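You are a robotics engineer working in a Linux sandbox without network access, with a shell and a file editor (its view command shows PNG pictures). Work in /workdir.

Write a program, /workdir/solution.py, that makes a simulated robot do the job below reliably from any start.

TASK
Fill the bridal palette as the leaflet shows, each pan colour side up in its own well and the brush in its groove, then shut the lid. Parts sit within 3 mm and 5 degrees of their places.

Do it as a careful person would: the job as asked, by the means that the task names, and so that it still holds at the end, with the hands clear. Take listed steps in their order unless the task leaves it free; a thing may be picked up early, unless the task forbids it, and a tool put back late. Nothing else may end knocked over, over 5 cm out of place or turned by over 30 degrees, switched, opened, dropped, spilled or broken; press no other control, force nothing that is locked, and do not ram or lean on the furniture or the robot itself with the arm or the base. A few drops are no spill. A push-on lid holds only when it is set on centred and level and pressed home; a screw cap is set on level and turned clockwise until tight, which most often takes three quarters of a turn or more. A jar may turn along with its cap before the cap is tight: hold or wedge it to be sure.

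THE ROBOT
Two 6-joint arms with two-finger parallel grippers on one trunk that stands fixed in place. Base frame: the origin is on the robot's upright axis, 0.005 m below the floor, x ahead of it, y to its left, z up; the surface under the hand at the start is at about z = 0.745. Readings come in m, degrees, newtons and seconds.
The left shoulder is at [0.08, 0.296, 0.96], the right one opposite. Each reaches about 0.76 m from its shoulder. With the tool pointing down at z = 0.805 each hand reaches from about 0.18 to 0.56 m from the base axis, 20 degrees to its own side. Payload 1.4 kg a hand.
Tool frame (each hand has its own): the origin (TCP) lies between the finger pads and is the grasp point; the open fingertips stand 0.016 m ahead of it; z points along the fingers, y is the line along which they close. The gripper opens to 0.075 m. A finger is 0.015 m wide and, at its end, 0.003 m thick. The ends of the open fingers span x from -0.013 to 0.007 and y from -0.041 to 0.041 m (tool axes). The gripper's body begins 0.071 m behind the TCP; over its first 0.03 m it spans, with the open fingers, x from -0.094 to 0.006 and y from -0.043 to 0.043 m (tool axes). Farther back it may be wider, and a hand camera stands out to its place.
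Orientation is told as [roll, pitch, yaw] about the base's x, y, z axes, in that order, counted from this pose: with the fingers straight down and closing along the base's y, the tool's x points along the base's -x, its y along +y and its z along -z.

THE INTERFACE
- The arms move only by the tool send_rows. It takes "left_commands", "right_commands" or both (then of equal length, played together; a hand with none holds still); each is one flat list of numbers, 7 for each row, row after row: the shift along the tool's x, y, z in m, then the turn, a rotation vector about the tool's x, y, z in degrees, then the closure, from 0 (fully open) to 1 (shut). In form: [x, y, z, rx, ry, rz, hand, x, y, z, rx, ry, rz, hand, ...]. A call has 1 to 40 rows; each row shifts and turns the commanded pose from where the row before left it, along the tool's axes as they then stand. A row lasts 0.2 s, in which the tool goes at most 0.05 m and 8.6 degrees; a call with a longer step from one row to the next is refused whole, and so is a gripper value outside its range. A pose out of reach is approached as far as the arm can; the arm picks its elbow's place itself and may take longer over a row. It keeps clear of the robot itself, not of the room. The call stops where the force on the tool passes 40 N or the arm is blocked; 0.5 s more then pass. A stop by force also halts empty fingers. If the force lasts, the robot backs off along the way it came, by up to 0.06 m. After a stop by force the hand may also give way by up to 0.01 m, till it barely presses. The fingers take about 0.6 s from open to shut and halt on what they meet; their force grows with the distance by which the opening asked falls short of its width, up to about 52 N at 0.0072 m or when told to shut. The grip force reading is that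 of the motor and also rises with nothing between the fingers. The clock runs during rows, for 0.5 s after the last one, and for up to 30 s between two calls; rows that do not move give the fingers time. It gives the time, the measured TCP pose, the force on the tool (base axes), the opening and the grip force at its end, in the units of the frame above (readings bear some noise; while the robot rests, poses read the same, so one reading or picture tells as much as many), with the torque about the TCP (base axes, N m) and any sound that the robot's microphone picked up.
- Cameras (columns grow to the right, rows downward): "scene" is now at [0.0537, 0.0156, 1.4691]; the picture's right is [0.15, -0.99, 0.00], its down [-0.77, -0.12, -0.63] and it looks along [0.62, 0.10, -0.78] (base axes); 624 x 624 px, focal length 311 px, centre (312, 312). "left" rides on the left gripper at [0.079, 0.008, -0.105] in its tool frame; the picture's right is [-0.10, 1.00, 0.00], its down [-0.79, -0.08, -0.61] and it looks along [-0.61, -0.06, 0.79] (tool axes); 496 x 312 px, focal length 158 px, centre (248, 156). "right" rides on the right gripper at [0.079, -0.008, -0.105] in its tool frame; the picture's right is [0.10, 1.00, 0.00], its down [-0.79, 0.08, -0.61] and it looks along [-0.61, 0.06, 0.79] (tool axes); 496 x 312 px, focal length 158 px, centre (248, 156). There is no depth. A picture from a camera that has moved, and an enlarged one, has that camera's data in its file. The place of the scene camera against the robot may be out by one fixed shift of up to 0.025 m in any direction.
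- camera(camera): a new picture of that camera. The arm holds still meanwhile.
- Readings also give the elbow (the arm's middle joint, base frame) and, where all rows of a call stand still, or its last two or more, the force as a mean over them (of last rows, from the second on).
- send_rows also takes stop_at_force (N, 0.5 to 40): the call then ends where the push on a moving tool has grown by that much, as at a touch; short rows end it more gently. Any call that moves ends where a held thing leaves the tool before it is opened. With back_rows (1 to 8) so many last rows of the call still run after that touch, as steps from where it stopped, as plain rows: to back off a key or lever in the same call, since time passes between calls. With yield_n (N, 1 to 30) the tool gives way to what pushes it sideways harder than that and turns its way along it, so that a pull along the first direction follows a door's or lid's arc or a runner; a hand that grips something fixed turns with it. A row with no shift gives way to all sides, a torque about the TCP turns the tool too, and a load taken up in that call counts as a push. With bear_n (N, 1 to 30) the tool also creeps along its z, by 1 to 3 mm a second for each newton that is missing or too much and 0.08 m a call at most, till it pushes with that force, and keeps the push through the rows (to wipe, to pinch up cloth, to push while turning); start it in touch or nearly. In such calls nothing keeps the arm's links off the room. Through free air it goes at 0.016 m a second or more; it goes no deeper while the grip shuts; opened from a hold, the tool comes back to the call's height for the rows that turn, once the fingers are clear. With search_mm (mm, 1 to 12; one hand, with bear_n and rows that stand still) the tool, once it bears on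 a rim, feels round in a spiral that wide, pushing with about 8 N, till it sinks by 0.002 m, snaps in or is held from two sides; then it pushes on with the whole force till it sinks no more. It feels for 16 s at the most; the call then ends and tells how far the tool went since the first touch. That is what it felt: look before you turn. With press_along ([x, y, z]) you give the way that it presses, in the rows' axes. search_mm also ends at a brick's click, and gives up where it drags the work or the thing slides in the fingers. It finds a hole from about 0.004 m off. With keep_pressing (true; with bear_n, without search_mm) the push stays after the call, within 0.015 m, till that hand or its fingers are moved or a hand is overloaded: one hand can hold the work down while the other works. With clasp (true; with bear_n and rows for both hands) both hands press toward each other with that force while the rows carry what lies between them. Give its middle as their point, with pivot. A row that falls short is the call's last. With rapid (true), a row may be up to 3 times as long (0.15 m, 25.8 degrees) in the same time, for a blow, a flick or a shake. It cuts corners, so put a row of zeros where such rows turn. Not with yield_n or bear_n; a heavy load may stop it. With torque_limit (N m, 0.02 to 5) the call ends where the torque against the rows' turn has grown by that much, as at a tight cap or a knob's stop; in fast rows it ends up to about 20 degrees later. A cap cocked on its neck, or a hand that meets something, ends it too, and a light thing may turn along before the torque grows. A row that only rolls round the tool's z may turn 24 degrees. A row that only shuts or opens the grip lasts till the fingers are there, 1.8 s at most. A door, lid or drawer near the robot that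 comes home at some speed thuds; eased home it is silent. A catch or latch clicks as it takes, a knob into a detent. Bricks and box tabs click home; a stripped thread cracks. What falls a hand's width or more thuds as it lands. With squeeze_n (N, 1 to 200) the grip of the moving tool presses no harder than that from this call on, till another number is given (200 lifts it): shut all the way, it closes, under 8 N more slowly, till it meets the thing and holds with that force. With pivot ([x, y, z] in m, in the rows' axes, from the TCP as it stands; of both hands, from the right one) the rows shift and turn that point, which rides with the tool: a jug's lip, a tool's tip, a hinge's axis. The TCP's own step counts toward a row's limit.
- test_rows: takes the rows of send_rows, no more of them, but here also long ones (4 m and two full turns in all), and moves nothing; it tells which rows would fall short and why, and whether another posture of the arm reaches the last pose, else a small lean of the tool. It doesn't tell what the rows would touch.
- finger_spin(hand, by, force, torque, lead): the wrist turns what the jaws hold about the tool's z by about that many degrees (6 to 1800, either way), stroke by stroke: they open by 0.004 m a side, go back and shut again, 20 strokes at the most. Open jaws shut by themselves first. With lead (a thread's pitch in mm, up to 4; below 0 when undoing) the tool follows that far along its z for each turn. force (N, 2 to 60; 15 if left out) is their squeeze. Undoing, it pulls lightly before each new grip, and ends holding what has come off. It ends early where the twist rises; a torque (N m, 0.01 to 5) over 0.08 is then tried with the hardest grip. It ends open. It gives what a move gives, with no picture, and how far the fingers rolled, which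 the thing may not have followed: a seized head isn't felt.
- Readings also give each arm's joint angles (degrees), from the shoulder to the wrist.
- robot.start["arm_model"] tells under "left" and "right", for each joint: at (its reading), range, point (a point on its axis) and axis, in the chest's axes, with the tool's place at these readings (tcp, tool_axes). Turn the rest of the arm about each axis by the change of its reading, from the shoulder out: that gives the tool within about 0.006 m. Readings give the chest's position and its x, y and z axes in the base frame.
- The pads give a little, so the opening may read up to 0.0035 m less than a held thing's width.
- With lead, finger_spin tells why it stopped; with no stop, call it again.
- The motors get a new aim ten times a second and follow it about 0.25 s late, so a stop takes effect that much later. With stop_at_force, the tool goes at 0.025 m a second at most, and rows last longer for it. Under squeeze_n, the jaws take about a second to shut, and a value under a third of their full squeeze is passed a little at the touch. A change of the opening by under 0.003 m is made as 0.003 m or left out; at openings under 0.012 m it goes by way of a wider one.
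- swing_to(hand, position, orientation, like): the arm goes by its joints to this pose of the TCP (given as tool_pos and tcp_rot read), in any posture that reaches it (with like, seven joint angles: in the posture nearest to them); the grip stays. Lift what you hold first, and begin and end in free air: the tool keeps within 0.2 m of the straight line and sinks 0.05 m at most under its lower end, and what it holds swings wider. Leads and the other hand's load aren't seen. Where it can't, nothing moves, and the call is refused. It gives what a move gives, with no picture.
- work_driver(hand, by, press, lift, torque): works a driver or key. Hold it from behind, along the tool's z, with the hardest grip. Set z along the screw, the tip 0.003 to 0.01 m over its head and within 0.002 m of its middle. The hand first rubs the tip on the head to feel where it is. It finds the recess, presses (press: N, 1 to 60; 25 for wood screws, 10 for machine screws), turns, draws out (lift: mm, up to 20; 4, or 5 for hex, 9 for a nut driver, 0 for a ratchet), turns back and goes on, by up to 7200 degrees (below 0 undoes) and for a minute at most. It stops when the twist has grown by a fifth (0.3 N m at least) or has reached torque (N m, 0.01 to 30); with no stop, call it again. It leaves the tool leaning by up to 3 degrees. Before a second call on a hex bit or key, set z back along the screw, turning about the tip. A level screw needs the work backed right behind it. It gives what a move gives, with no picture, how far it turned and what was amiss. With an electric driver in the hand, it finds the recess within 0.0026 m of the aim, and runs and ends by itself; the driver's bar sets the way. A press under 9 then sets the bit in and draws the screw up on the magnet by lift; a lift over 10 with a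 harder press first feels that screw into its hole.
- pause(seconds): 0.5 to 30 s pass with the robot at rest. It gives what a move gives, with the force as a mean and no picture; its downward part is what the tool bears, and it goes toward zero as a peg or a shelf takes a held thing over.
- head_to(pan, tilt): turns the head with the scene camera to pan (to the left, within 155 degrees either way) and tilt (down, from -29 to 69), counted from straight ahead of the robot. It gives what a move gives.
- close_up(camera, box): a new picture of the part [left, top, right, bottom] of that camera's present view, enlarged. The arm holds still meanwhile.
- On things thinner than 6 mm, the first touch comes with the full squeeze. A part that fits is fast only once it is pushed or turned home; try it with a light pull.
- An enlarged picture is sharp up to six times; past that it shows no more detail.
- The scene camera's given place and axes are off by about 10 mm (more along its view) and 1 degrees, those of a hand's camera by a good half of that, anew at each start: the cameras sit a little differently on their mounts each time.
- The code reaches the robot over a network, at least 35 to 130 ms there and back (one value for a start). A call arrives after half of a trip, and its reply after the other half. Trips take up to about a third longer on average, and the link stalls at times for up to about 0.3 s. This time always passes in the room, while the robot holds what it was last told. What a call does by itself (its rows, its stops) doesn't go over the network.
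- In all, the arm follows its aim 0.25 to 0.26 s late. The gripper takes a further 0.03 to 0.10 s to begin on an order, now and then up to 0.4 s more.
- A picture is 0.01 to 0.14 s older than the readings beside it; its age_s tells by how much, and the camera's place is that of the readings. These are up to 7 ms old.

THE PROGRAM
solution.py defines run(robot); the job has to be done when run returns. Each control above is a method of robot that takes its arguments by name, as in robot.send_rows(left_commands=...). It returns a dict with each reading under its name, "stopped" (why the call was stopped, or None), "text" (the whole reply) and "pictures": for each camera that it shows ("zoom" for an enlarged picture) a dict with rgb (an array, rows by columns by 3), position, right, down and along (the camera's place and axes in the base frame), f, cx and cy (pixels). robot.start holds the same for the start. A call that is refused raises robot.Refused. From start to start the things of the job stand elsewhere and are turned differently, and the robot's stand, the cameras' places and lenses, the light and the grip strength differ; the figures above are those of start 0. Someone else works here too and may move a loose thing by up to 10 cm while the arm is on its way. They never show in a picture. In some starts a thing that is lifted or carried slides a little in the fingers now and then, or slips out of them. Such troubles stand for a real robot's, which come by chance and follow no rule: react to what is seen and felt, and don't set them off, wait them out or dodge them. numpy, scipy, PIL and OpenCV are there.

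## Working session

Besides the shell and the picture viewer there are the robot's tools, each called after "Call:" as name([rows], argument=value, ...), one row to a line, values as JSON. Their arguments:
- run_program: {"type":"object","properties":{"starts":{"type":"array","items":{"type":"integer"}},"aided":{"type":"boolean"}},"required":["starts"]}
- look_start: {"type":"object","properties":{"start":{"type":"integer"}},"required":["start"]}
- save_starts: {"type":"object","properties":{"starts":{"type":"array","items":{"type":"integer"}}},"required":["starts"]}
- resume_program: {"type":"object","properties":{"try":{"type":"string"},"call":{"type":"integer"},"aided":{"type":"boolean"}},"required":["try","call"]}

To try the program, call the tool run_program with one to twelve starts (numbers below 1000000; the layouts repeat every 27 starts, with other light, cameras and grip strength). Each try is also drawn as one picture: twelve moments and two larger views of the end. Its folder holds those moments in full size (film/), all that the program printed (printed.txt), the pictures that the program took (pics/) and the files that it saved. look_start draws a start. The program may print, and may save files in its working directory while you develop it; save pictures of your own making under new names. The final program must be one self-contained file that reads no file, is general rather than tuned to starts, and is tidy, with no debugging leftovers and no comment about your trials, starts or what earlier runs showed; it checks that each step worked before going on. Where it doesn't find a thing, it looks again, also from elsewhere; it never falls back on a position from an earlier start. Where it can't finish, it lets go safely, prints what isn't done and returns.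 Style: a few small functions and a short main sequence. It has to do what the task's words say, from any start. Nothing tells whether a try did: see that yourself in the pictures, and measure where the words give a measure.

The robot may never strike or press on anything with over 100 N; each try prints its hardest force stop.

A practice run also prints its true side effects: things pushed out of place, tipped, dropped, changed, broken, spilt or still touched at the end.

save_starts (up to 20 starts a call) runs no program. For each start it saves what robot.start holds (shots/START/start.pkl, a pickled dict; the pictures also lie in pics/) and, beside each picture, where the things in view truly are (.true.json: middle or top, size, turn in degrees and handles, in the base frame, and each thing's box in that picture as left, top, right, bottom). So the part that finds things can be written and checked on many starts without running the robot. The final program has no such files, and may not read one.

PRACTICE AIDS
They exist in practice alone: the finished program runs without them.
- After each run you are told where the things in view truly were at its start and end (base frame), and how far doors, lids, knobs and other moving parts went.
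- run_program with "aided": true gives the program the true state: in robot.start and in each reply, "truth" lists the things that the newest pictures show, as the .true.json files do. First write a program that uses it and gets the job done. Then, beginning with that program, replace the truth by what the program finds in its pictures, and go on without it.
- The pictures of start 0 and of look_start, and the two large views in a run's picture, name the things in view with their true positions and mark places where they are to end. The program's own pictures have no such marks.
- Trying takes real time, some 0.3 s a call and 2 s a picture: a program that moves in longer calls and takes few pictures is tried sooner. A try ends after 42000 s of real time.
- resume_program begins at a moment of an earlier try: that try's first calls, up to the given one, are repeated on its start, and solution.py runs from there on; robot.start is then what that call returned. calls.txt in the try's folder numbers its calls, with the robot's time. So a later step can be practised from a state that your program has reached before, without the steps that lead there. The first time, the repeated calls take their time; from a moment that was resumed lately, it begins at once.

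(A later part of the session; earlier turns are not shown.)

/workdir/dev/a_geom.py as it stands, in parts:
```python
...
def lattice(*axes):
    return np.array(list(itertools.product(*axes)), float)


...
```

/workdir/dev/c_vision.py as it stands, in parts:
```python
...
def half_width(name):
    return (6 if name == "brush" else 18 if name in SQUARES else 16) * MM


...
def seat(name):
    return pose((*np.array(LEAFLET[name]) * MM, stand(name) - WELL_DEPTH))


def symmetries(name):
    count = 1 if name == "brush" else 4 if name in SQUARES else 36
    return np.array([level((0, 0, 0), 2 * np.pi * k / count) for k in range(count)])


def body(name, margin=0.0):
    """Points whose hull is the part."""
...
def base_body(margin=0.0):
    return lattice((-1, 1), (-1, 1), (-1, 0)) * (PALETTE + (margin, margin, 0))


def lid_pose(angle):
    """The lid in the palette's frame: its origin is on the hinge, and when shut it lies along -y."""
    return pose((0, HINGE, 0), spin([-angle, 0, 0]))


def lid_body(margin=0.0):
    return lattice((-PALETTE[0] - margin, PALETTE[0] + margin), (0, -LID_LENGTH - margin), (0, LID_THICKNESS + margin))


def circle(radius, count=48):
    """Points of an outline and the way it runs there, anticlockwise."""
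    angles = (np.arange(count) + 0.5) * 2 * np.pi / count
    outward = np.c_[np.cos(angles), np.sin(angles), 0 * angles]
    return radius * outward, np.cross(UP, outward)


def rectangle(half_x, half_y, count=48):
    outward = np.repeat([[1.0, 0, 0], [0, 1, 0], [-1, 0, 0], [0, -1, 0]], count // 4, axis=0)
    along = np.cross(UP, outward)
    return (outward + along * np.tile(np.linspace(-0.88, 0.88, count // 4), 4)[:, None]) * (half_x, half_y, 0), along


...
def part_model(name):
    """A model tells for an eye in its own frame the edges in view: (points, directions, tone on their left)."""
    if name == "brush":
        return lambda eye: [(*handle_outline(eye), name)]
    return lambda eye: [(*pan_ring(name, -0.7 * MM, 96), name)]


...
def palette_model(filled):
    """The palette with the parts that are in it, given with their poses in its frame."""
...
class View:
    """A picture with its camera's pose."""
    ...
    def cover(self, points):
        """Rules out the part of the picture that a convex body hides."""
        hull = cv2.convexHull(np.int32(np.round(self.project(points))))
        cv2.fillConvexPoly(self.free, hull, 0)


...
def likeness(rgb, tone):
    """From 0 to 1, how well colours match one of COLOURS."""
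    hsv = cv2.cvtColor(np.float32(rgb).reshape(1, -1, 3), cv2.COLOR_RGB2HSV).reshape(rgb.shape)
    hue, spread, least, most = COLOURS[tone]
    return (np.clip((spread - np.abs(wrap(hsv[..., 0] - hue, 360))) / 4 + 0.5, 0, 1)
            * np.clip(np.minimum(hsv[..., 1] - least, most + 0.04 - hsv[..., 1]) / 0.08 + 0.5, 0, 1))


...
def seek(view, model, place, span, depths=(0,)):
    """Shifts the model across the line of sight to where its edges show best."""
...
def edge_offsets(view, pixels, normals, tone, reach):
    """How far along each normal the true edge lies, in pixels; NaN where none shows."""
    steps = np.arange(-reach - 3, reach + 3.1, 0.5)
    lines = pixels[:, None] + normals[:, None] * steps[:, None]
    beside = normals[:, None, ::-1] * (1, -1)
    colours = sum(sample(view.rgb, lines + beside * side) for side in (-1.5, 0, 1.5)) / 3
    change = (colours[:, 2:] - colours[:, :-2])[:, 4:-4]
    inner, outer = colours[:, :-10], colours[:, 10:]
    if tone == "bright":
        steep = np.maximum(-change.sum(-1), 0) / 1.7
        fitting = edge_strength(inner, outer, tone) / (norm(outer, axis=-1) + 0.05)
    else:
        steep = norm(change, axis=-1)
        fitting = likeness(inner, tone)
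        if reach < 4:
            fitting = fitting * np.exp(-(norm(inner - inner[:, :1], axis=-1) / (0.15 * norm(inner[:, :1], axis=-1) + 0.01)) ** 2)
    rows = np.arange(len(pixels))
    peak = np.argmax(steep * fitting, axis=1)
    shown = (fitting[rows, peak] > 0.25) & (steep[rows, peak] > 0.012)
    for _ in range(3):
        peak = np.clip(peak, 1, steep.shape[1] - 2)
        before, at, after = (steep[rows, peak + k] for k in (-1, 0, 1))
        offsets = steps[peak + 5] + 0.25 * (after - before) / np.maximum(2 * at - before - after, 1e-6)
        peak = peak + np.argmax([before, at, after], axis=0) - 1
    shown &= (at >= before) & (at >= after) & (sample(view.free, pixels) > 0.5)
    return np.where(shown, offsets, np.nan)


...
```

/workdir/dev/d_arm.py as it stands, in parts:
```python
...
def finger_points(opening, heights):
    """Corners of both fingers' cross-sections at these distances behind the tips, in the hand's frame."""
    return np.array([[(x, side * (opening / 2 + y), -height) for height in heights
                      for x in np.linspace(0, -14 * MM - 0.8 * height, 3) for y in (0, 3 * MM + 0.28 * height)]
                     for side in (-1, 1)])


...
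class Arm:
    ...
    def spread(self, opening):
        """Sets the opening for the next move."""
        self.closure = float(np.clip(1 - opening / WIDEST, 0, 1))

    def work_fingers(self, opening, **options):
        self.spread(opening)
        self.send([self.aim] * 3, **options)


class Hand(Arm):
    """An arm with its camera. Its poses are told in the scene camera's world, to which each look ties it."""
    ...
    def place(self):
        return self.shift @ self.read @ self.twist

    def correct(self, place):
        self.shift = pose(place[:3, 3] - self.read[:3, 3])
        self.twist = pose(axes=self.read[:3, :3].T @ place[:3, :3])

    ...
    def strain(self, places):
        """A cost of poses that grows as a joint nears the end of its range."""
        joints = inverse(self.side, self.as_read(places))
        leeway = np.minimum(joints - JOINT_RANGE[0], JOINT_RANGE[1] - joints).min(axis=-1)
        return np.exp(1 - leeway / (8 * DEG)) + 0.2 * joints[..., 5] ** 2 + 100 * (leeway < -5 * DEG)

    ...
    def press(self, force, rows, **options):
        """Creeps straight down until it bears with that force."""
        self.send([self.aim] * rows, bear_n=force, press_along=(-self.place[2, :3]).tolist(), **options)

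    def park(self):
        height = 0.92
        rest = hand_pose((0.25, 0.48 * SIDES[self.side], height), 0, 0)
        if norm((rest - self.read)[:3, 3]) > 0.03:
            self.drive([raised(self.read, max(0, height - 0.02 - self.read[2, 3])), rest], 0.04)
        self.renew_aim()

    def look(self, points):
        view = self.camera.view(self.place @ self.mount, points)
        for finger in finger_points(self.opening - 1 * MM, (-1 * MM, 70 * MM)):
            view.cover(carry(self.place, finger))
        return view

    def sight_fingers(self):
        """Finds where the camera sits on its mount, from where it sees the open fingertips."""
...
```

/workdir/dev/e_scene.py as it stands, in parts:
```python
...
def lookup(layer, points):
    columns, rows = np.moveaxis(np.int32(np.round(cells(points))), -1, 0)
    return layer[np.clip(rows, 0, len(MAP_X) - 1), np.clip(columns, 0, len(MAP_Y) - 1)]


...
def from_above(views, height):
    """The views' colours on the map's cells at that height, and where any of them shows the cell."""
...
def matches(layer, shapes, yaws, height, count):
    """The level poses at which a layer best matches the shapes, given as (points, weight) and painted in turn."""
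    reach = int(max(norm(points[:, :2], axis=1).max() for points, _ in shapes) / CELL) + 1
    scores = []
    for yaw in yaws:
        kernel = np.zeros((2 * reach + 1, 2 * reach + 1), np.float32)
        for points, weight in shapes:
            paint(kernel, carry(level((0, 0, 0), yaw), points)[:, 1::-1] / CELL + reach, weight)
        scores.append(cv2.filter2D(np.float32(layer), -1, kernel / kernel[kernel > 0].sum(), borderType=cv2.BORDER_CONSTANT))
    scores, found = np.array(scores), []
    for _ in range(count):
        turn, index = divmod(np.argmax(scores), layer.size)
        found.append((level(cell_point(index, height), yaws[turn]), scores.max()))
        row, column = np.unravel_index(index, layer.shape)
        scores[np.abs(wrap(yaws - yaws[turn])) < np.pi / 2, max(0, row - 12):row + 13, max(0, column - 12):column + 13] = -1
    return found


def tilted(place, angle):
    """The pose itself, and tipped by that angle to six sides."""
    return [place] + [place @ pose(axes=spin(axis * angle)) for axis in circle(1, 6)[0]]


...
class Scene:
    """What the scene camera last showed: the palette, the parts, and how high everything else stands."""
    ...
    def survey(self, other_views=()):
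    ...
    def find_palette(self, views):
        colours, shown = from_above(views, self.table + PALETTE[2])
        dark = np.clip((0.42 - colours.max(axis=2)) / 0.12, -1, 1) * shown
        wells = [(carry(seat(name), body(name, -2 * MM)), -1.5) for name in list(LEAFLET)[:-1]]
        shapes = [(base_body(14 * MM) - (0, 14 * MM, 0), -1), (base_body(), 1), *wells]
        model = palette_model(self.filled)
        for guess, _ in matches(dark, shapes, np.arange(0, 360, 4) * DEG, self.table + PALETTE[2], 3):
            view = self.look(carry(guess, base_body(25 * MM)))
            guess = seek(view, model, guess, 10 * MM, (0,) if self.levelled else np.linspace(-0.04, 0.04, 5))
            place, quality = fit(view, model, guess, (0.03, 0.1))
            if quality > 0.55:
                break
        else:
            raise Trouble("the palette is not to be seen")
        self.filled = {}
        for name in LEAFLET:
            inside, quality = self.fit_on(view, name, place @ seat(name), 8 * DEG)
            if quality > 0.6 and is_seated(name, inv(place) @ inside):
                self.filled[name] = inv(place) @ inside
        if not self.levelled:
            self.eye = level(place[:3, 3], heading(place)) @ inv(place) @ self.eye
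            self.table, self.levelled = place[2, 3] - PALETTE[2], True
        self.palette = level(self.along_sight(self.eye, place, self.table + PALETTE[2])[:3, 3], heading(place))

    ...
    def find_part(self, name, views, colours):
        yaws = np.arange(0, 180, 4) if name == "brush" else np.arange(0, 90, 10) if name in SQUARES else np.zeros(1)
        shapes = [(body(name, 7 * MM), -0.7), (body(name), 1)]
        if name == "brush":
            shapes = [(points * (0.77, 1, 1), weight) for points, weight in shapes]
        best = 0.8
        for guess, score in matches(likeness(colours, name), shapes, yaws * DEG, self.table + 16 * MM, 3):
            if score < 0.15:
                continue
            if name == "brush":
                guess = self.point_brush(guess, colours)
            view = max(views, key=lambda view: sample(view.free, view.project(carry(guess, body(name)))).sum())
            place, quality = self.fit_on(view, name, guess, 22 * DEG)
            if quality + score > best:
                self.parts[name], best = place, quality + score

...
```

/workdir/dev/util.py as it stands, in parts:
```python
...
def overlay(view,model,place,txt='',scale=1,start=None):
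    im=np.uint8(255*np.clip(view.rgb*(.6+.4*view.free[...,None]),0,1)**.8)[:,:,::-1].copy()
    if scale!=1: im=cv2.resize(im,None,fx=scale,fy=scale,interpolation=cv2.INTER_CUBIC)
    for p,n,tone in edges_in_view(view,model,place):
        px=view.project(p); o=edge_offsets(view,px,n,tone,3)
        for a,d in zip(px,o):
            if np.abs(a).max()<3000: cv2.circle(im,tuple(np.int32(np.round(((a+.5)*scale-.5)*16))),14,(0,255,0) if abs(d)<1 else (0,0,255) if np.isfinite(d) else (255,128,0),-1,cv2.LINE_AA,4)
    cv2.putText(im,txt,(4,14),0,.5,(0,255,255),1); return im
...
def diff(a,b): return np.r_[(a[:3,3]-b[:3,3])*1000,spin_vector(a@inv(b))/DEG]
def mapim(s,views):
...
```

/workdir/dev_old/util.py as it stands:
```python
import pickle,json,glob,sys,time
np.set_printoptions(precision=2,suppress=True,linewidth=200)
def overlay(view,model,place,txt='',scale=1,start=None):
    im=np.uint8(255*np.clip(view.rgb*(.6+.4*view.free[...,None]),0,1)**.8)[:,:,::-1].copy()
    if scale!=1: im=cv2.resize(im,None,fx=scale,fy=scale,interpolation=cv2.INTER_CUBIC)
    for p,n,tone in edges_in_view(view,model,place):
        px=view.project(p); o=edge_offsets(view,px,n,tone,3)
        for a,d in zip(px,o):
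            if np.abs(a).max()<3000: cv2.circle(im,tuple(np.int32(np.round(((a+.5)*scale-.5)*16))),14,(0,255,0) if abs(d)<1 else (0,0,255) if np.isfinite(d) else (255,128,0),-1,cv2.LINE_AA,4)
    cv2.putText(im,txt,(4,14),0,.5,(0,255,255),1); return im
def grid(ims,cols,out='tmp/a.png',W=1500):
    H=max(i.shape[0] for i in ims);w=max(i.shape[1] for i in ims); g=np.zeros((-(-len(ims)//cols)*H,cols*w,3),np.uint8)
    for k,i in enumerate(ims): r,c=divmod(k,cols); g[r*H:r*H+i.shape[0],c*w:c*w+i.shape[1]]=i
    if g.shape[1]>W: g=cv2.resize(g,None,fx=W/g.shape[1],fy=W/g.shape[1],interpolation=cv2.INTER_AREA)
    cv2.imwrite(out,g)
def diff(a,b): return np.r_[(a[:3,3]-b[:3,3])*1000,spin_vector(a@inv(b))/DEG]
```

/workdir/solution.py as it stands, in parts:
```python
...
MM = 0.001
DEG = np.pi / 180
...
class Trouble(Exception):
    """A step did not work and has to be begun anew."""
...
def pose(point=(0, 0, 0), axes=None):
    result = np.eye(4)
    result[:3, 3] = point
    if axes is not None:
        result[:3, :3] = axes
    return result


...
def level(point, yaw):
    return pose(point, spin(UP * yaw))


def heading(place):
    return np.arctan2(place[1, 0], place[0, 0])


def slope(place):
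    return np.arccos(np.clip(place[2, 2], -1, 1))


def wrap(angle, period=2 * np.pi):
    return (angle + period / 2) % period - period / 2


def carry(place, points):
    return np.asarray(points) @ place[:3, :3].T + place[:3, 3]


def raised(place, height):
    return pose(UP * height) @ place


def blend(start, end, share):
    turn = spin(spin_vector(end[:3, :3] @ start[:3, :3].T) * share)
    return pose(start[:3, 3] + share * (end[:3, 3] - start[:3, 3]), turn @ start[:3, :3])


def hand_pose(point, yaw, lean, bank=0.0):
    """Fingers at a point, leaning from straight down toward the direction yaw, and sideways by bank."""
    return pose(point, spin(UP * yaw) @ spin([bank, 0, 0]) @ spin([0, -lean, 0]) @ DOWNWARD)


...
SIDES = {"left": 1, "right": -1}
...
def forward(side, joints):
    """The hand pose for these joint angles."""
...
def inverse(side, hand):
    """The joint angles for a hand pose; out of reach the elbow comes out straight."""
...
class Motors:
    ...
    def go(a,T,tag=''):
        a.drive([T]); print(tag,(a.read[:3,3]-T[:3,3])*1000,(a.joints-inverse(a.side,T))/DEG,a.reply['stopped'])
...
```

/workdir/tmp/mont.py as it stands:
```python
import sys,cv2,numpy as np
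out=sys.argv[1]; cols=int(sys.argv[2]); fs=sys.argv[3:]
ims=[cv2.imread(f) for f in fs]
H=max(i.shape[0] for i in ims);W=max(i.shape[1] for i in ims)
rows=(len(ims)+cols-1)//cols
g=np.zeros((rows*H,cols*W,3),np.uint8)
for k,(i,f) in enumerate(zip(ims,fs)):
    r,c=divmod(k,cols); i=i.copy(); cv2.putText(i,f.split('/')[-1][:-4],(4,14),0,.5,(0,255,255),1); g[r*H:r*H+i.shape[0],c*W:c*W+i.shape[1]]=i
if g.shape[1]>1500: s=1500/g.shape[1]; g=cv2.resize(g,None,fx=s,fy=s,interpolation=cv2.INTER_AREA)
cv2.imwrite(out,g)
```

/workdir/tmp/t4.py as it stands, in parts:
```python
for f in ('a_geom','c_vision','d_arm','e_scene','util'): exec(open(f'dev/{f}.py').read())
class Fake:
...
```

View /workdir/tmp/a.png

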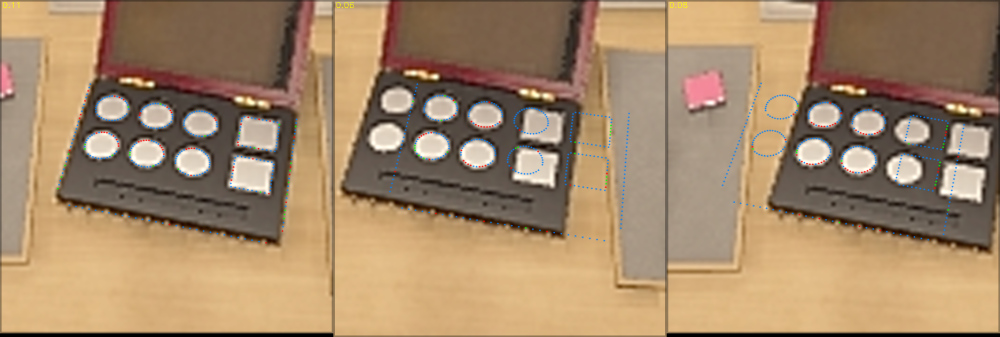

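```bash
cd /workdir && cat > dev/f_plan.py <<'E'

# ---------------------------------------------------------------- choosing grips and ways

ROOMS = np.array([18, 12, 8]) * MM          # by how much the fingers may open wider than a part
RELEASE = 5 * MM
RELAY_COST = 3.0                            # what it is worth to avoid putting a part down on the way


def crowding(relief, places, opening):
    """A cost of hand poses that grows as the fingers, the gripper's body or its camera come near to things."""
    fingers = carry(places, finger_points(opening, np.array([0, 4, 9, 15, 30, 55]) * MM).reshape(-1, 3))
    bulk = carry(places, BULK)
    cost = 4 * np.exp(np.minimum((lookup(relief[-1], bulk) - bulk[..., 2]).max(axis=-1) / (8 * MM), 4))
    for heights, weight in zip(relief, (5, 1.2, 0.4, 0.1)):
        depths = np.clip((lookup(heights, fingers) - fingers[..., 2]) / (3 * MM), 0, 1)
        cost = cost + weight * (0.7 * depths.max(axis=-1) + 0.06 * depths.sum(axis=-1))
    return cost


def grips(name):
    """Hand poses in the part's frame, by symmetry and kind, and how awkward each kind is."""
    kinds = lattice(*(((0, np.pi), (-0.04, -0.02, -0.005, 0.02)) if name == "brush" else ((0,), (0,))),
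                    np.arange(-21, 73, 3) * DEG)
    places = []
    for yaw, along, lean in kinds:
        depth = (3 if name == "brush" else 7) + 14 * min(0, np.sin(lean))
        tip = np.array([4 * np.sin(lean) - 7 * np.cos(lean), 0, -depth]) * MM
        places.append(level((along, 0, 0), yaw) @ hand_pose(tip, 0, lean))
    leans = kinds[:, 2] / DEG
    awkward = np.abs(leans - 15) / 40 + np.maximum(0, -leans) / 8 + np.abs(kinds[:, 1] + 0.005) / 0.05
    return symmetries(name)[:, None] @ np.array(places), awkward


def laying_cost(hand, relief, name, places):
    """A cost of hand poses for laying a part in; under a strong lean the camera sees the wells badly."""
    places = raised(places, 4 * MM)
    lean = np.arccos(np.clip(-places[..., 2, 2], -1, 1))
    return (hand.strain(places) + crowding(relief, places, 2 * half_width(name) + 1 * MM) / 2
            + (np.maximum(0, lean - 24 * DEG) / (6 * DEG)) ** 2)


def best_grip(scene, hands, name, part, relief, relay_cost):
    """The cost, hand, grip and opening that serve best to take the part and then to lay it in."""
    holds, awkward = grips(name)
    choices = []
    for hand in hands:
        laying = laying_cost(hand, relief, name, scene.palette @ seat(name) @ holds).min(axis=0)
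        base = awkward + np.minimum(laying, relay_cost) + hand.strain(part @ holds)
        likely = base < base.min() + 15
        for rank, opening in enumerate(2 * half_width(name) + ROOMS):
            costs = base[likely] + crowding(relief, part @ holds[likely], opening) + 0.4 * rank
            choices.append((costs.min(), hand, holds[likely][np.argmin(costs)], opening))
    return min(choices, key=lambda choice: choice[0])


def relay_pose(scene, hands, hand):
    """Where a hand best puts its part on the bare table, to be taken anew."""
    name, held = hand.holding
    relief, grip = scene.relief(name), inv(held)
    lean = np.clip(np.arctan2(-grip[2, 0], -grip[2, 2]), 0, 38 * DEG)
    drop = carry(hand_pose((0, 0, 0), 0, lean) @ held, body(name))[:, 2].min()
    places = np.array([hand_pose((x, y, scene.table - drop), yaw, lean) for x, y, yaw in
                       lattice(np.arange(0.25, 0.5, 0.025), np.arange(-0.4, 0.41, 0.04), np.arange(0, 360, 20) * DEG)])
    extent = body(name, 22 * MM).max(axis=0)
    around = carry(places @ held, lattice(np.linspace(-1, 1, 9), np.linspace(-1, 1, 5), (0,)) * extent)
    taken = lookup(relief[2], around) > scene.table + 2 * MM
    costs = (hand.strain(places) + crowding(relief, places, 2 * half_width(name) + ROOMS[0])
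             + 2 * taken.any(axis=1) + 30 * taken.mean(axis=1) + norm(places[:, :2, 3] - (0.32, 0), axis=1) / 0.15)
    shortlist = [index for turn in range(18) for index in turn + 18 * np.argsort(costs[turn::18])[:4] if costs[index] < 50]
    best, least = None, np.inf
    for index in sorted(shortlist, key=lambda index: costs[index]):
        if costs[index] < least:
            part = places[index] @ held
            cost = costs[index] + best_grip(scene, hands, name, level(part[:3, 3], heading(part)), relief, 10)[0]
            if cost < least:
                best, least = places[index], cost
    if best is None:
        raise Trouble(f"there is no room to put the {name} down")
    return best


def travel(scene, hand, target):
    """Takes a hand to the target, clear of everything; a part is carried low."""
    name, held = hand.holding or (None, None)
    heights = scene.relief(name)[-1]
    points = np.vstack([BULK, *finger_points(WIDEST, (0, 0.04)), *([carry(held, body(name))] if name else [])])
    clearance = 12 * MM if name else 40 * MM
    for height, bend in lattice((0.04, 0.06, 0.09, 0.13, 0.17), (0.0, 0.05, 0.1)):
        first, last = (raised(end, max(0, scene.table + height - end[2, 3])) for end in (hand.place, target))
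        halfway = forward(hand.side, (inverse(hand.side, first) + inverse(hand.side, last)) / 2)
        halfway[:3, 3] = (first + last)[:3, 3] / 2 - (bend, 0, 0)
        way = np.array([blend(end, halfway, share) for end in (first, last) for share in np.linspace(0, 1, 12)])
        swept = carry(way, points)
        if (swept[..., 2] - lookup(heights, swept)).min() > clearance and hand.strain(halfway) < 50:
            break
    hand.go(first, halfway, last, target)

E
cat > dev/g_parts.py <<'E'

# ---------------------------------------------------------------- handling the parts

def sight_palette(scene, hand, points, span):
    """Corrects the hand's pose by how its camera sees the palette, which may be off by the span."""
    view = hand.look(points)
    if hand.holding:
        view.cover(carry(hand.place @ hand.holding[1], body(hand.holding[0], 2 * MM)))
    model = palette_model(scene.filled)
    guess = seek(view, model, scene.palette, span, np.linspace(-span, span, 5))
    seen, quality = fit(view, model, guess, (0.03, 0.1), (20, 14, 10, 7, 5, 3, 3, 3)[0 if span > 0.01 else 2:])
    if quality < 0.55:
        raise Trouble("the palette is not where it was")
    hand.correct(scene.palette @ inv(seen) @ hand.place)


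def sight_part(hand, name, guess, span):
    """The pose at which a hand's camera sees a part, which may be off by the span."""
    view = hand.look(carry(guess, body(name, span + 3 * MM)))
    model = part_model(name)
    guess = seek(view, model, guess, span, np.linspace(-span, span, 5))
    starts = [guess] if name == "brush" else tilted(guess, 12 * DEG)
    fits = [fit(view, model, start, (0.02, 0.2), (16, 12, 8, 5, 3, 3, 3)) for start in starts]
    seen, quality = max(fits, key=lambda result: result[1] - 0.3 * slope(inv(guess) @ result[0]))
    if quality < 0.5:
        raise Trouble(f"the {name} is not where it was")
    if name == "brush":
        across = np.cross(guess[:3, 2], seen[:3, 0])
        across /= norm(across)
        seen[:3, 1:3] = np.c_[across, np.cross(seen[:3, 0], across)]
    return seen


def close_in(hand, name, part, span):
    """Corrects the hand's pose by a lying part, and returns the part's pose as that hand's camera sees it."""
    seen = sight_part(hand, name, part, span)
    shift = pose((part - seen)[:3, 3])
    hand.correct(shift @ hand.place)
    return shift @ seen


def check_hold(hand):
    """Measures anew how the part sits between the fingers."""
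    name, held = hand.holding
    if hand.opening < 2 * half_width(name) - 6 * MM:
        hand.holding = None
        raise Trouble(f"the {name} is not in the fingers")
    hand.holding = name, inv(hand.place) @ sight_part(hand, name, hand.place @ held, 6 * MM)


def pick(scene, hands, name, relay_cost):
    if name not in scene.parts:
        raise Trouble(f"the {name} is not to be seen")
    part, relief = scene.parts[name], scene.relief(name)
    cost, hand, grip, opening = best_grip(scene, hands, name, part, relief, relay_cost)
    if cost > 90:
        raise Trouble(f"the {name} is out of reach")
    hand.spread(WIDEST)
    travel(scene, hand, raised(part @ grip, 70 * MM))
    part = close_in(hand, name, part, 30 * MM)
    _, _, grip, opening = best_grip(scene, [hand], name, part, relief, relay_cost)
    hand.spread(opening)
    hand.go(raised(part @ grip, 60 * MM), raised(part @ grip, 25 * MM))
    part = close_in(hand, name, part, 8 * MM)
    for _ in range(4):
        hand.go(part @ grip, stride=0.01)
        part = close_in(hand, name, part, 5 * MM)
        if np.all(np.abs((inv(part) @ hand.place - grip)[:3, 3]) < np.array([2.5, 2.5, 1.5]) * MM):
            break
    hand.work_fingers(0, squeeze_n=20)
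    hand.holding = name, inv(hand.place) @ part
    hand.go(raised(hand.place, 25 * MM), stride=0.01)
    check_hold(hand)
    return hand


def let_go(hand, room):
    hand.holding = None
    hand.work_fingers(hand.opening + room)
    hand.go(raised(hand.place, 50 * MM), stride=0.012)


def put_down(scene, hands, hand):
    target = relay_pose(scene, hands, hand)
    travel(scene, hand, raised(target, 22 * MM))
    hand.press(3, 15)
    let_go(hand, ROOMS[1])


def lay_in(scene, hand, goal):
    name = hand.holding[0]
    travel(scene, hand, raised(goal @ inv(hand.holding[1]), 45 * MM))
    sight_palette(scene, hand, carry(scene.palette, base_body(20 * MM)), 30 * MM)
    near = carry(scene.palette, base_body()) if name == "brush" else carry(goal, circle(65 * MM)[0])
    hand.go(raised(goal @ inv(hand.holding[1]), 22 * MM), stride=0.01)
    check_hold(hand)
    target = raised(goal @ inv(hand.holding[1]), WELL_DEPTH + 3 * MM)
    for _ in range(5):
        sight_palette(scene, hand, near, 5 * MM)
        error = (hand.place - target)[:3, 3]
        if norm(error[:2]) < 1.2 * MM and error[2] < 4 * MM:
            break
        hand.go(target, stride=0.01)
    if name == "brush":
        hand.press(3, 8)
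    else:
        hand.press(5, 8, search_mm=4)
    sight_palette(scene, hand, near, 8 * MM)
    check_hold(hand)
    let_go(hand, RELEASE)


def place_part(scene, hands, name, relay_cost):
    """Takes a part, unless a hand has it already, and lays it in, or else where it can be taken better."""
    hand = next((hand for hand in hands if hand.holding), None) or pick(scene, hands, name, relay_cost)
    name, held = hand.holding
    goals = scene.palette @ seat(name) @ symmetries(name)
    costs = laying_cost(hand, scene.relief(name), name, goals @ inv(held))
    if costs.min() < relay_cost + 1.5:
        lay_in(scene, hand, goals[np.argmin(costs)])
    else:
        put_down(scene, hands, hand)

E
cat > dev/h_palette.py <<'E'

# ---------------------------------------------------------------- handling the palette

def stance_cost(stances):
    """How unhandy it is for both arms to have the palette at (x, y, yaw)."""
    x, y, yaw = np.moveaxis(stances, -1, 0)
    reach = np.hypot(x - 0.06, np.abs(y) + 0.3)
    return ((np.maximum(0, reach - 0.43) / 0.04) ** 2 + (np.maximum(0, 0.38 - x) / 0.03) ** 2
            + np.abs(wrap(yaw + np.pi / 2)) / (10 * DEG))


def sliding_way(scene):
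    """Free poses of the palette, one after another, that lead to a handier one; none if it stands well."""
    heights = scene.relief("palette")[2]
    start = np.array([*scene.palette[:2, 3], heading(scene.palette)])
    outline = np.vstack([rectangle(*PALETTE[:2], 48)[0], base_body()]) * (1, 1.06, 0) + (0, 4 * MM, 0)
    lid = carry(lid_pose(scene.lid), lid_body())

    def spots(stances, points):
        flat = (points[:, 0] + 1j * points[:, 1]) * np.exp(1j * stances[..., 2:])
        return np.stack([flat.real + stances[..., :1], flat.imag + stances[..., 1:2]], axis=-1)

    def blocked(stances):
        return ((lookup(heights, spots(stances, outline)) > scene.table + 2 * MM).sum(axis=-1)
                + (spots(stances, lid)[..., 0] > max(0.6, spots(start, lid)[:, 0].max() + 5 * MM)).sum(axis=-1))

    def between(first, last):
        return first + np.linspace(0, 1, 16)[:, None, None] * (last - first)

    facing = start[2] + wrap(-np.pi / 2 - start[2])
    yaws = np.r_[np.linspace(start[2], facing, 4), facing - 10 * DEG, facing + 10 * DEG]
    stances = lattice(np.arange(0.28, 0.56, 0.01), start[1] + np.arange(-0.18, 0.181, 0.006), yaws)
    stances = stances[blocked(stances) == 0]
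    first_legs = stances[np.all(np.diff(blocked(between(start, stances)), axis=0) <= 0, axis=0)]
    goals = stances[stance_cost(stances) < stance_cost(start) - 1.5]
    for goal in goals[np.argsort(stance_cost(goals))][:600]:
        halts = first_legs[blocked(between(first_legs, goal)).sum(axis=0) == 0]
        if len(halts):
            lengths = sum(norm((halts - end) * (1, 1, 0.1), axis=1) ** 2 for end in (start, goal))
            halt = halts[np.argmin(lengths)]
            way = np.vstack([between(start, halt), between(halt, goal)[1:]])[:, 0]
            return np.array([level((x, y, scene.palette[2, 3]), yaw) for x, y, yaw in way])
    return None


def draw_palette(scene, hands, way):
    """Pinches the palette between two empty wells and slides it as far along the way as that grip allows."""
    relief, choices = scene.relief(), []
    for rank, pair in enumerate((("green", "purple"), ("gold", "brown"), ("cream", "pink"), ("purple", "brown"))):
        first, second = (seat(name)[:3, 3] * (1, 1, 0) for name in pair)
        opening = min(WIDEST, norm(second - first) - 4 * MM)
        for hand, (yaw, lean) in itertools.product(hands, lattice((-90, 90), range(0, 44, 4)) * DEG):
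            middle = level((first + second) / 2, np.arctan2(*(second - first)[1::-1]) + yaw)
            grip = middle @ hand_pose((-5 * MM * np.cos(2 * lean), 0, -WELL_DEPTH), 0, lean)
            strains = np.maximum.accumulate(hand.strain(way @ grip))
            count = np.sum(strains < 3)
            if count > 1 and not set(pair) & set(scene.filled):
                cost = crowding(relief, raised(way[0] @ grip, 8 * MM), opening) + strains[count - 1] - 0.4 * count
                choices.append((cost + 2 * lean + 0.4 * rank, hand, way[:count] @ grip, opening))
    if not choices:
        raise Trouble("no hand can draw the palette")
    _, hand, places, opening = min(choices, key=lambda choice: choice[0])
    hand.spread(opening)
    travel(scene, hand, raised(places[0], 70 * MM))
    for span, height in ((35 * MM, 20 * MM), (8 * MM, -1 * MM)):
        sight_palette(scene, hand, carry(scene.palette, base_body(span)), span)
        hand.go(raised(places[0], height), stride=0.015)
    hand.work_fingers(0, squeeze_n=30)
    hand.go(*raised(places[::-1][::2][::-1], -2 * MM), stride=0.015)
    let_go(hand, 12 * MM)

E
cat > dev/i_main.py <<'E'

# ---------------------------------------------------------------- the job

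def run(robot):
    scene, hands = Scene(robot), [Hand(robot, side) for side in SIDES]
    for hand in hands:
        hand.park()
        hand.sight_fingers()
    tries = dict.fromkeys([*LEAFLET, "palette"], 0)
    for _ in range(ROUNDS):
        try:
            for hand in hands:
                hand.park()
            scene.survey()
            way = sliding_way(scene) if tries["palette"] < 5 and not scene.filled else None
            todo = [name for name in LEAFLET if name not in scene.filled and tries[name] < 4]
            if way is not None and not any(hand.holding for hand in hands):
                tries["palette"] += 1
                draw_palette(scene, hands, way)
            elif todo:
                tries[todo[0]] += 1
                place_part(scene, hands, todo[0], RELAY_COST * tries[todo[0]])
            else:
                break
        except Trouble as trouble:
            note_trouble(trouble)
E
cat > dev/z_debug.py <<'E'

# ======== dev only
ROUNDS=24
import os,traceback
_T=[]; _REC=[]; _ST={'n':0,'truth':None}; _OUT=globals().get('_OUT','.')
def tr(*a): _T.append(f"[{len(_REC)}] "+' '.join(f'{x:.2f}' if isinstance(x,(float,np.floating)) else str(x) for x in a))
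def note_trouble(t): tr('TROUBLE',t)
def _img(im,tag):
    _ST['n']+=1; cv2.imwrite(f"{_OUT}/d{len(_REC):03d}_{tag}.jpg",im,[1,85])
class _Rec:
    def __init__(s,r): s.r=r; s.start=r.start; s.Refused=r.Refused
    def __getattr__(s,k):
        def f(**a):
            r=getattr(s.r,k)(**a); q=dict(r); q['pictures']={n:{**p,'rgb':cv2.imencode('.png',np.asarray(p['rgb']))[1]} for n,p in (r.get('pictures') or {}).items()}
            _REC.append((k,a,q))
            if r.get('stopped') or 'search_mm' in a: tr('  reply',r.get('stopped'),'|',r['text'].split('time:')[0][:230].replace('\n',' '))
            return r
        return f
_fit=fit; _F=[]
def fit(v,m,*a):
    r=_fit(v,m,*a); _F.append((r[1],v,m,r[0])); return r
def _wrap(name,after=None,before=None):
    f=globals()[name]
    def g(*a,**k):
        if before: before(*a)
        r=None
        try: r=f(*a,**k); return r
        finally:
            if after: after(r,*a)
    globals()[name]=g
def _best(tag):
    if not _F: return 0
    q,v,m,X=max(_F,key=lambda x:x[0]); _img(overlay(v,m,X,f'{tag} {q:.2f}'),tag); _F.clear(); return q
def _rel(scene,hand):
    if not hand.holding: return ''
    n,h=hand.holding; e=inv(scene.palette@seat(n))@hand.place@h
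    return f"part-seat {e[:3,3]*1000} tilt {slope(e)/DEG:.1f} yaw {wrap(heading(e),np.pi/2)/DEG:.1f}"
def _b(scene,hand,*a): _F.clear(); _ST['p']=hand.place; _ST['scene']=scene
_wrap('sight_palette',lambda r,scene,hand,p,s:tr('   pal q',_best('pal'),'corr',diff(hand.place,_ST['p']).round(1),_rel(scene,hand)),_b)
_wrap('sight_part',lambda r,hand,n,g,s:tr('   part q',_best(n),'corr',None if r is None else diff(r,g).round(1),None if r is None else f'tilt {slope(r)/DEG:.1f} tip {(hand.place-r)[:3,3]*1000}'),lambda *a:_F.clear())
_wrap('check_hold',lambda r,hand:tr('   hold',hand.opening*1000,hand.holding and hand.holding[1][:3,3]*1000,_rel(_ST['scene'],hand)))
def _hp(p): return f"{p[:3,3].round(3).tolist()} yaw {heading(p)/DEG:.0f} lean {180-slope(p)/DEG:.0f}"
_wrap('travel',None,lambda scene,hand,t:tr('  travel',hand.side,_hp(t),'strain',hand.strain(t)))
_wrap('place_part',None,lambda s,h,n,c:tr('PART',n))
_wrap('put_down',None,lambda *a:tr(' put_down'))
_wrap('lay_in',None,lambda *a:tr(' lay_in'))
_wrap('draw_palette',None,lambda s,h,w:tr('DRAW to',w[-1][:2,3].round(3).tolist(),heading(w[-1])/DEG,'via',w[15][:2,3].round(3).tolist(),heading(w[15])/DEG))
_mg=Scene.map_ground
def _map(s,views):
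    raw=[View({'rgb':v.rgb*255,'f':v.focus,'cx':v.centre[0]+.5,'cy':v.centre[1]+.5},v.place) for v in views]
    _mg(s,views); _ST['scene']=s; _F.clear(); _img(mapim(s,raw),'map')
    tr('survey pal',s.palette[:3,3].round(3).tolist(),heading(s.palette)/DEG,'missing',[k for k in LEAFLET if k not in s.parts],'filled',len(s.filled),[(k,((p-seat(k))[:2,3]*1000).round(1).tolist(),round(slope(p)/DEG)) for k,p in list(s.filled.items())[-1:]])
Scene.map_ground=_map
_sf=Hand.sight_fingers
def _sight(h): m=h.mount.copy(); _sf(h); tr('mount',h.side,(h.mount-m)[:3,3]*1000)
Hand.sight_fingers=_sight
_pr=Hand.press
def _press(h,*a,**k): b=h.read; t=h.reply['time']; _pr(h,*a,**k); tr('   press moved',diff(h.read,b).round(1),'t',h.reply['time']-t,h.reply[h.side+'_contact_force'])
Hand.press=_press
_lg=let_go
def let_go(h,*a): b=h.read; _lg(h,*a); tr('   let_go moved',diff(h.read,b).round(1),h.opening*1000)
_run=run
def run(robot):
    try: _run(_Rec(robot))
    except Exception: tr(traceback.format_exc()); print('CRASH')
    open(_OUT+'/trace.txt','w').write('\n'.join(_T)+'\n')
    if _OUT=='.': pickle.dump((robot.start,_REC),open('rec.pkl','wb'))
E
cat > mk.sh <<'E'
#!/bin/sh
# builds the dev version of solution.py (with tracing); "mk.sh final" builds the clean one
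cd /workdir; cat dev/[a-y]_*.py > solution.py
[ "$1" = final ] || cat dev/util.py dev/z_debug.py >> solution.py
python3 -c "import ast;ast.parse(open('solution.py').read())"
E
chmod +x mk.sh; cat > replay.py <<'E'
# python3 replay.py runs/NNN_startK : replays recorded replies through the present solution.py, output in tmp/rp
import sys,os,pickle,cv2,shutil
_OUT='tmp/rp'; shutil.rmtree(_OUT,ignore_errors=True); os.makedirs(_OUT)
exec(compile(open('solution.py').read(),'solution.py','exec'))
class Replay:
    class Refused(Exception): pass
    def __init__(s,d): s.start,s.rec=pickle.load(open(d+'/rec.pkl','rb')); s.i=0
    def __getattr__(s,k):
        def f(**a):
            n,b,r=s.rec[s.i]; assert n==k and a.get('camera')==b.get('camera'),f'diverged at {s.i}'; s.i+=1
            return {**r,'pictures':{c:{**p,'rgb':cv2.imdecode(p['rgb'],1)} for c,p in r['pictures'].items()}}
        return f
if __name__=='__main__': run(Replay(sys.argv[1]))
E
sed -i 's/^ROUNDS=24/ROUNDS=5/' dev/z_debug.py; ./mk.sh
```

```text
(no output)
```

Call:
run_program(starts=[0], aided=true)

```text
start 0: the program ran to its end; ended at 37 s after 39 calls; force stops 0; side effects: none; picture: runs/009_start0/film.png
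truly, at the start (base frame, m): bridal palette middle [0.478, 0.057, 0.753], turned -78.0 degrees; eyeshadow pan middle [0.494, -0.151, 0.759], turned 118.0 degrees; eyeshadow pan middle [0.377, 0.271, 0.759], turned -7.0 degrees; eyeshadow pan middle [0.489, -0.086, 0.759], turned 84.0 degrees; eyeshadow pan middle [0.417, 0.196, 0.759], turned 32.0 degrees; eyeshadow pan middle [0.535, 0.327, 0.759], turned -83.0 degrees; eyeshadow pan middle [0.448, 0.319, 0.759], turned 84.0 degrees; blusher pan middle [0.529, 0.23, 0.759], turned 84.0 degrees; highlighter pan middle [0.574, -0.149, 0.759], turned -55.0 degrees; eyeshadow brush middle [0.658, -0.27, 0.751], turned 9.0 degrees; pan board middle [0.466, 0.274, 0.749], turned -83.0 degrees; palette lid middle [0.6, 0.083, 0.803], turned to 135.0 degrees (shut 0.0, open 135.0); brush board middle [0.52, -0.173, 0.755], turned -83.0 degrees
truly, at the end (base frame, m): bridal palette middle [0.395, 0.021, 0.753], turned -89.0 degrees; eyeshadow pan middle [0.494, -0.151, 0.759], turned 118.0 degrees; eyeshadow pan middle [0.377, 0.271, 0.759], turned -7.0 degrees; eyeshadow pan middle [0.488, -0.092, 0.759], turned 86.0 degrees; eyeshadow pan middle [0.417, 0.196, 0.759], turned 32.0 degrees; eyeshadow pan middle [0.535, 0.327, 0.759], turned -83.0 degrees; eyeshadow pan middle [0.448, 0.319, 0.759], turned 84.0 degrees; blusher pan middle [0.529, 0.23, 0.759], turned 84.0 degrees; highlighter pan middle [0.574, -0.149, 0.759], turned -55.0 degrees; eyeshadow brush middle [0.658, -0.27, 0.751], turned 9.0 degrees; pan board middle [0.466, 0.274, 0.749], turned -83.0 degrees; brush board middle [0.52, -0.173, 0.755], turned -83.0 degrees
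truly, parts that move: palette lid turns from 0 (shut) to 135 (open) degrees: 135 at the start, 135 to 135 on the way, 135 at the end
```

```bash
cd /workdir && cat runs/009_start0/trace.txt; ls runs/009_start0; rm -f tmp/a.png; python3 tmp/mont.py tmp/a.png 3 $(ls runs/009_start0/d*.jpg | grep -v map | head -9)
```

```text
[3] mount left [ 2.36 -0.09  1.65]
[6] mount right [7.55 1.98 0.73]
[9] survey pal [0.47, 0.055, 0.774] -77.73 missing [] filled 0 []
[9] DRAW to [0.37, 0.019] -90.00 via [0.42, 0.043] -85.91
[9]   travel left [0.455, 0.083, 0.838] yaw 12 lean 0 strain 0.76
[11]    pal q 0.86 corr [-8.9 -1.6 16.1 -2.3  0.1  3.3] 
[13]    pal q 0.84 corr [-0.5  0.5 -0.4  0.3 -0.1  0.3] 
[18]    let_go moved [-6.5 -1.8 49.5  0.1  1.  -0.1] 62.90
[24] TROUBLE the palette is not to be seen
[29] TROUBLE the palette is not to be seen
[34] TROUBLE the palette is not to be seen
[39] TROUBLE the palette is not to be seen
calls.txt
d009_map.jpg
d011_pal.jpg
d013_pal.jpg
film
film.png
pics
printed.txt
rec.pkl
solution.py
trace.txt
```

```bash
cd /workdir && ls runs/009_start0/pics | grep png | tr '\n' ' '; rm -f tmp/a.png; python3 - <<'E'
import cv2,glob,numpy as np
d='runs/009_start0/'; m=cv2.imread(d+'d009_map.jpg'); z=sorted(glob.glob(d+'pics/*.png'))
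row=np.hstack([cv2.resize(cv2.imread(f),(310,310),interpolation=cv2.INTER_AREA) for f in z[-5:-1]])
row2=np.hstack([cv2.resize(cv2.imread(d+f),(620,390)) for f in ('d011_pal.jpg','d013_pal.jpg')])
cv2.imwrite('tmp/a.png',np.vstack([m,row,row2]))
E
```

```text
000_left.png 000_right.png 000_scene.png 003_zoom.png 007_zoom.png 008_zoom.png 009_zoom.png 010_zoom.png 013_zoom.png 015_zoom.png 025_zoom.png 026_zoom.png 027_zoom.png 028_zoom.png 029_zoom.png 030_zoom.png 031_zoom.png 032_zoom.png 033_zoom.png 034_zoom.png 035_zoom.png 036_zoom.png 037_zoom.png 038_zoom.png 039_zoom.png 040_zoom.png 041_zoom.png 042_zoom.png 043_zoom.png 044_zoom.png 
```

View /workdir/tmp/a.png

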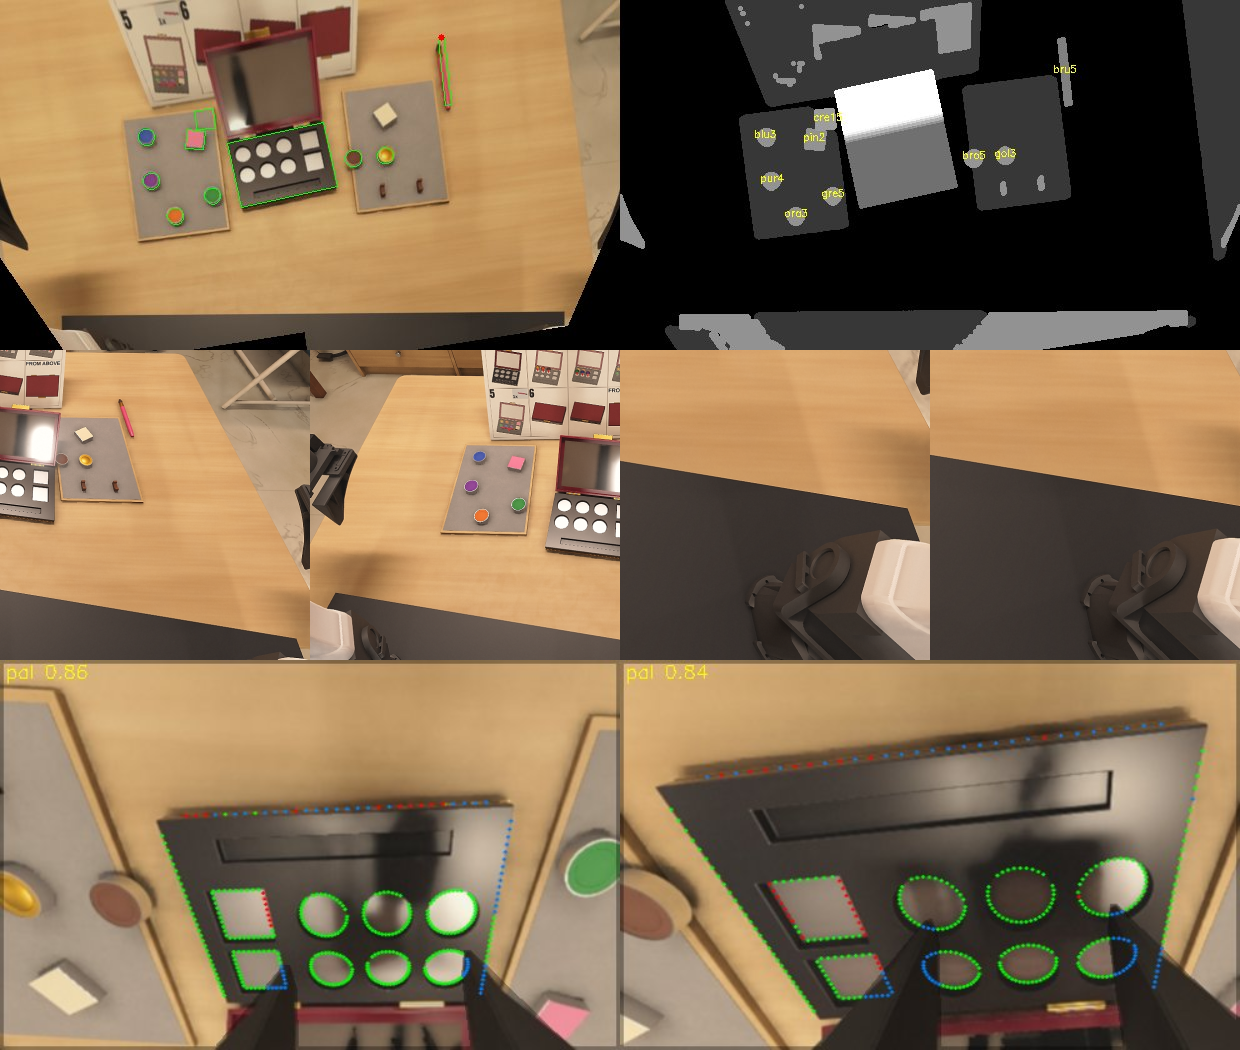

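```bash
cd /workdir && cat > ed.py <<'E'
def sub(f,a,b,n=1):
    p=f'/workdir/dev/{f}.py'; s=open(p).read(); assert a in s,(f,a[:60]); open(p,'w').write(s.replace(a,b) if n==0 else s.replace(a,b,n))
def cut(f,a,b,new):
    p=f'/workdir/dev/{f}.py'; s=open(p).read(); i=s.index(a); j=s.index(b,i+1) if b else len(s); open(p,'w').write(s[:i]+new+s[j:])
E
python3 - <<'E'
from ed import *
sub('e_scene','''        scores.append(cv2.filter2D(np.float32(layer), -1, kernel / kernel[kernel > 0].sum(), borderType=cv2.BORDER_CONSTANT))''','''        kernel /= np.where(kernel > 0, kernel[kernel > 0].sum(), -kernel[kernel < 0].sum())
        scores.append(cv2.filter2D(np.float32(layer), -1, kernel, borderType=cv2.BORDER_REPLICATE))''')
sub('e_scene','''        dark = np.clip((0.42 - colours.max(axis=2)) / 0.12, -1, 1) * shown
        wells = [(carry(seat(name), body(name, -2 * MM)), -1.5) for name in list(LEAFLET)[:-1]]''','''        dark = -np.clip(2 * colours.max(axis=2) - colours.min(axis=2), 0.3, 0.8)
        wells = [(carry(seat(name), body(name, -2 * MM)), -2) for name in list(LEAFLET)[:-1]]''')
sub('e_scene','colours, shown = from_above(views, self.table + PALETTE[2])','colours, _ = from_above(views, self.table + PALETTE[2])')
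sub('e_scene','(body(name, 7 * MM), -0.7)','(body(name, 7 * MM), -1)')
sub('e_scene','''        for guess, score in matches(likeness(colours, name), shapes''','''        layer = likeness(colours, name) * (np.clip((colours.max(axis=2) - 0.6) / 0.2, 0, 1) if name == "cream" else 1)
        for guess, score in matches(layer, shapes''')
sub('c_vision','''(steep[rows, peak] > 0.012)''','''(norm(inner - outer, axis=-1)[rows, peak] > 0.05)''')
E
./mk.sh; python3 replay.py runs/009_start0; tail -n 25 tmp/rp/trace.txt | grep -v '^  '; python3 - <<'E'
import pickle
s,rec=pickle.load(open('runs/009_start0/rec.pkl','rb'))
for i,(k,a,r) in enumerate(rec[12:19]): print(k,r['left_tool_pos'],r['left_tcp_rot'],r['left_contact_force'],r['left_opening'],r['left_gripper_force'])
E
```

```text
[3] mount left [ 2.36 -0.09  1.65]
[6] mount right [7.55 1.98 0.73]
[9] survey pal [0.47, 0.055, 0.774] -77.73 missing [] filled 0 []
[9] DRAW to [0.37, 0.019] -90.00 via [0.42, 0.043] -85.91
[9]   travel left [0.455, 0.083, 0.838] yaw 12 lean 0 strain 0.76
[11]    pal q 0.86 corr [-8.9 -1.6 16.1 -2.3  0.1  3.3] 
[13]    pal q 0.83 corr [-0.5  0.5 -0.4  0.3 -0.1  0.3] 
[18]    let_go moved [-6.5 -1.8 49.5  0.1  1.  -0.1] 62.90
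[24] TROUBLE the palette is not to be seen
[29] TROUBLE the palette is not to be seen
[34] TROUBLE the palette is not to be seen
[39] TROUBLE the palette is not to be seenTraceback (most recent call last):
  File "<stdin>", line 3, in <module>
KeyError: 'left_tool_pos'
```

```bash
cd /workdir && cat > rd.py <<'E'
# python3 rd.py run side from to
import pickle,sys
s,rec=pickle.load(open(sys.argv[1]+'/rec.pkl','rb')); h=sys.argv[2]
for i in range(int(sys.argv[3])-1,int(sys.argv[4])):
    k,a,r=rec[i]
    if h+'_tool_pos' in r: print(i+1,k,r['time'],*[r[h+x] for x in('_tool_pos','_tcp_rot','_contact_force','_opening','_gripper_force')])
E
python3 rd.py runs/009_start0 left 12 20; sed -i 's/^ROUNDS=.*/ROUNDS=6/' dev/z_debug.py; ./mk.sh
```

```text
12 send_rows 15.8 [0.4714, 0.0841, 0.7897] [2.2, -1.0, 8.6] [-6.4, 3.7, 1.2] 0.0751 0.1
14 send_rows 17.5 [0.4709, 0.0849, 0.7712] [1.9, -0.4, 8.7] [2.3, -0.8, 5.9] 0.0751 0.1
15 send_rows 19.7 [0.4679, 0.0851, 0.7713] [1.8, 0.4, 8.7] [0.5, -0.2, 5.6] 0.053 30.1
16 send_rows 24.5 [0.3907, 0.049, 0.774] [2.0, -3.8, -2.7] [5.3, -1.3, 0.7] 0.051 29.0
17 send_rows 25.9 [0.3856, 0.047, 0.7732] [1.8, -3.0, -3.1] [2.8, -1.5, -1.0] 0.0629 0.7
18 send_rows 28.0 [0.3845, 0.0471, 0.8234] [2.1, -2.8, -2.8] [0.2, 1.0, -2.4] 0.0629 0.0
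19 send_rows 32.2 [0.2553, 0.4792, 0.935] [-0.4, 0.4, 0.1] [-2.9, -3.2, -1.6] 0.0629 0.1
```

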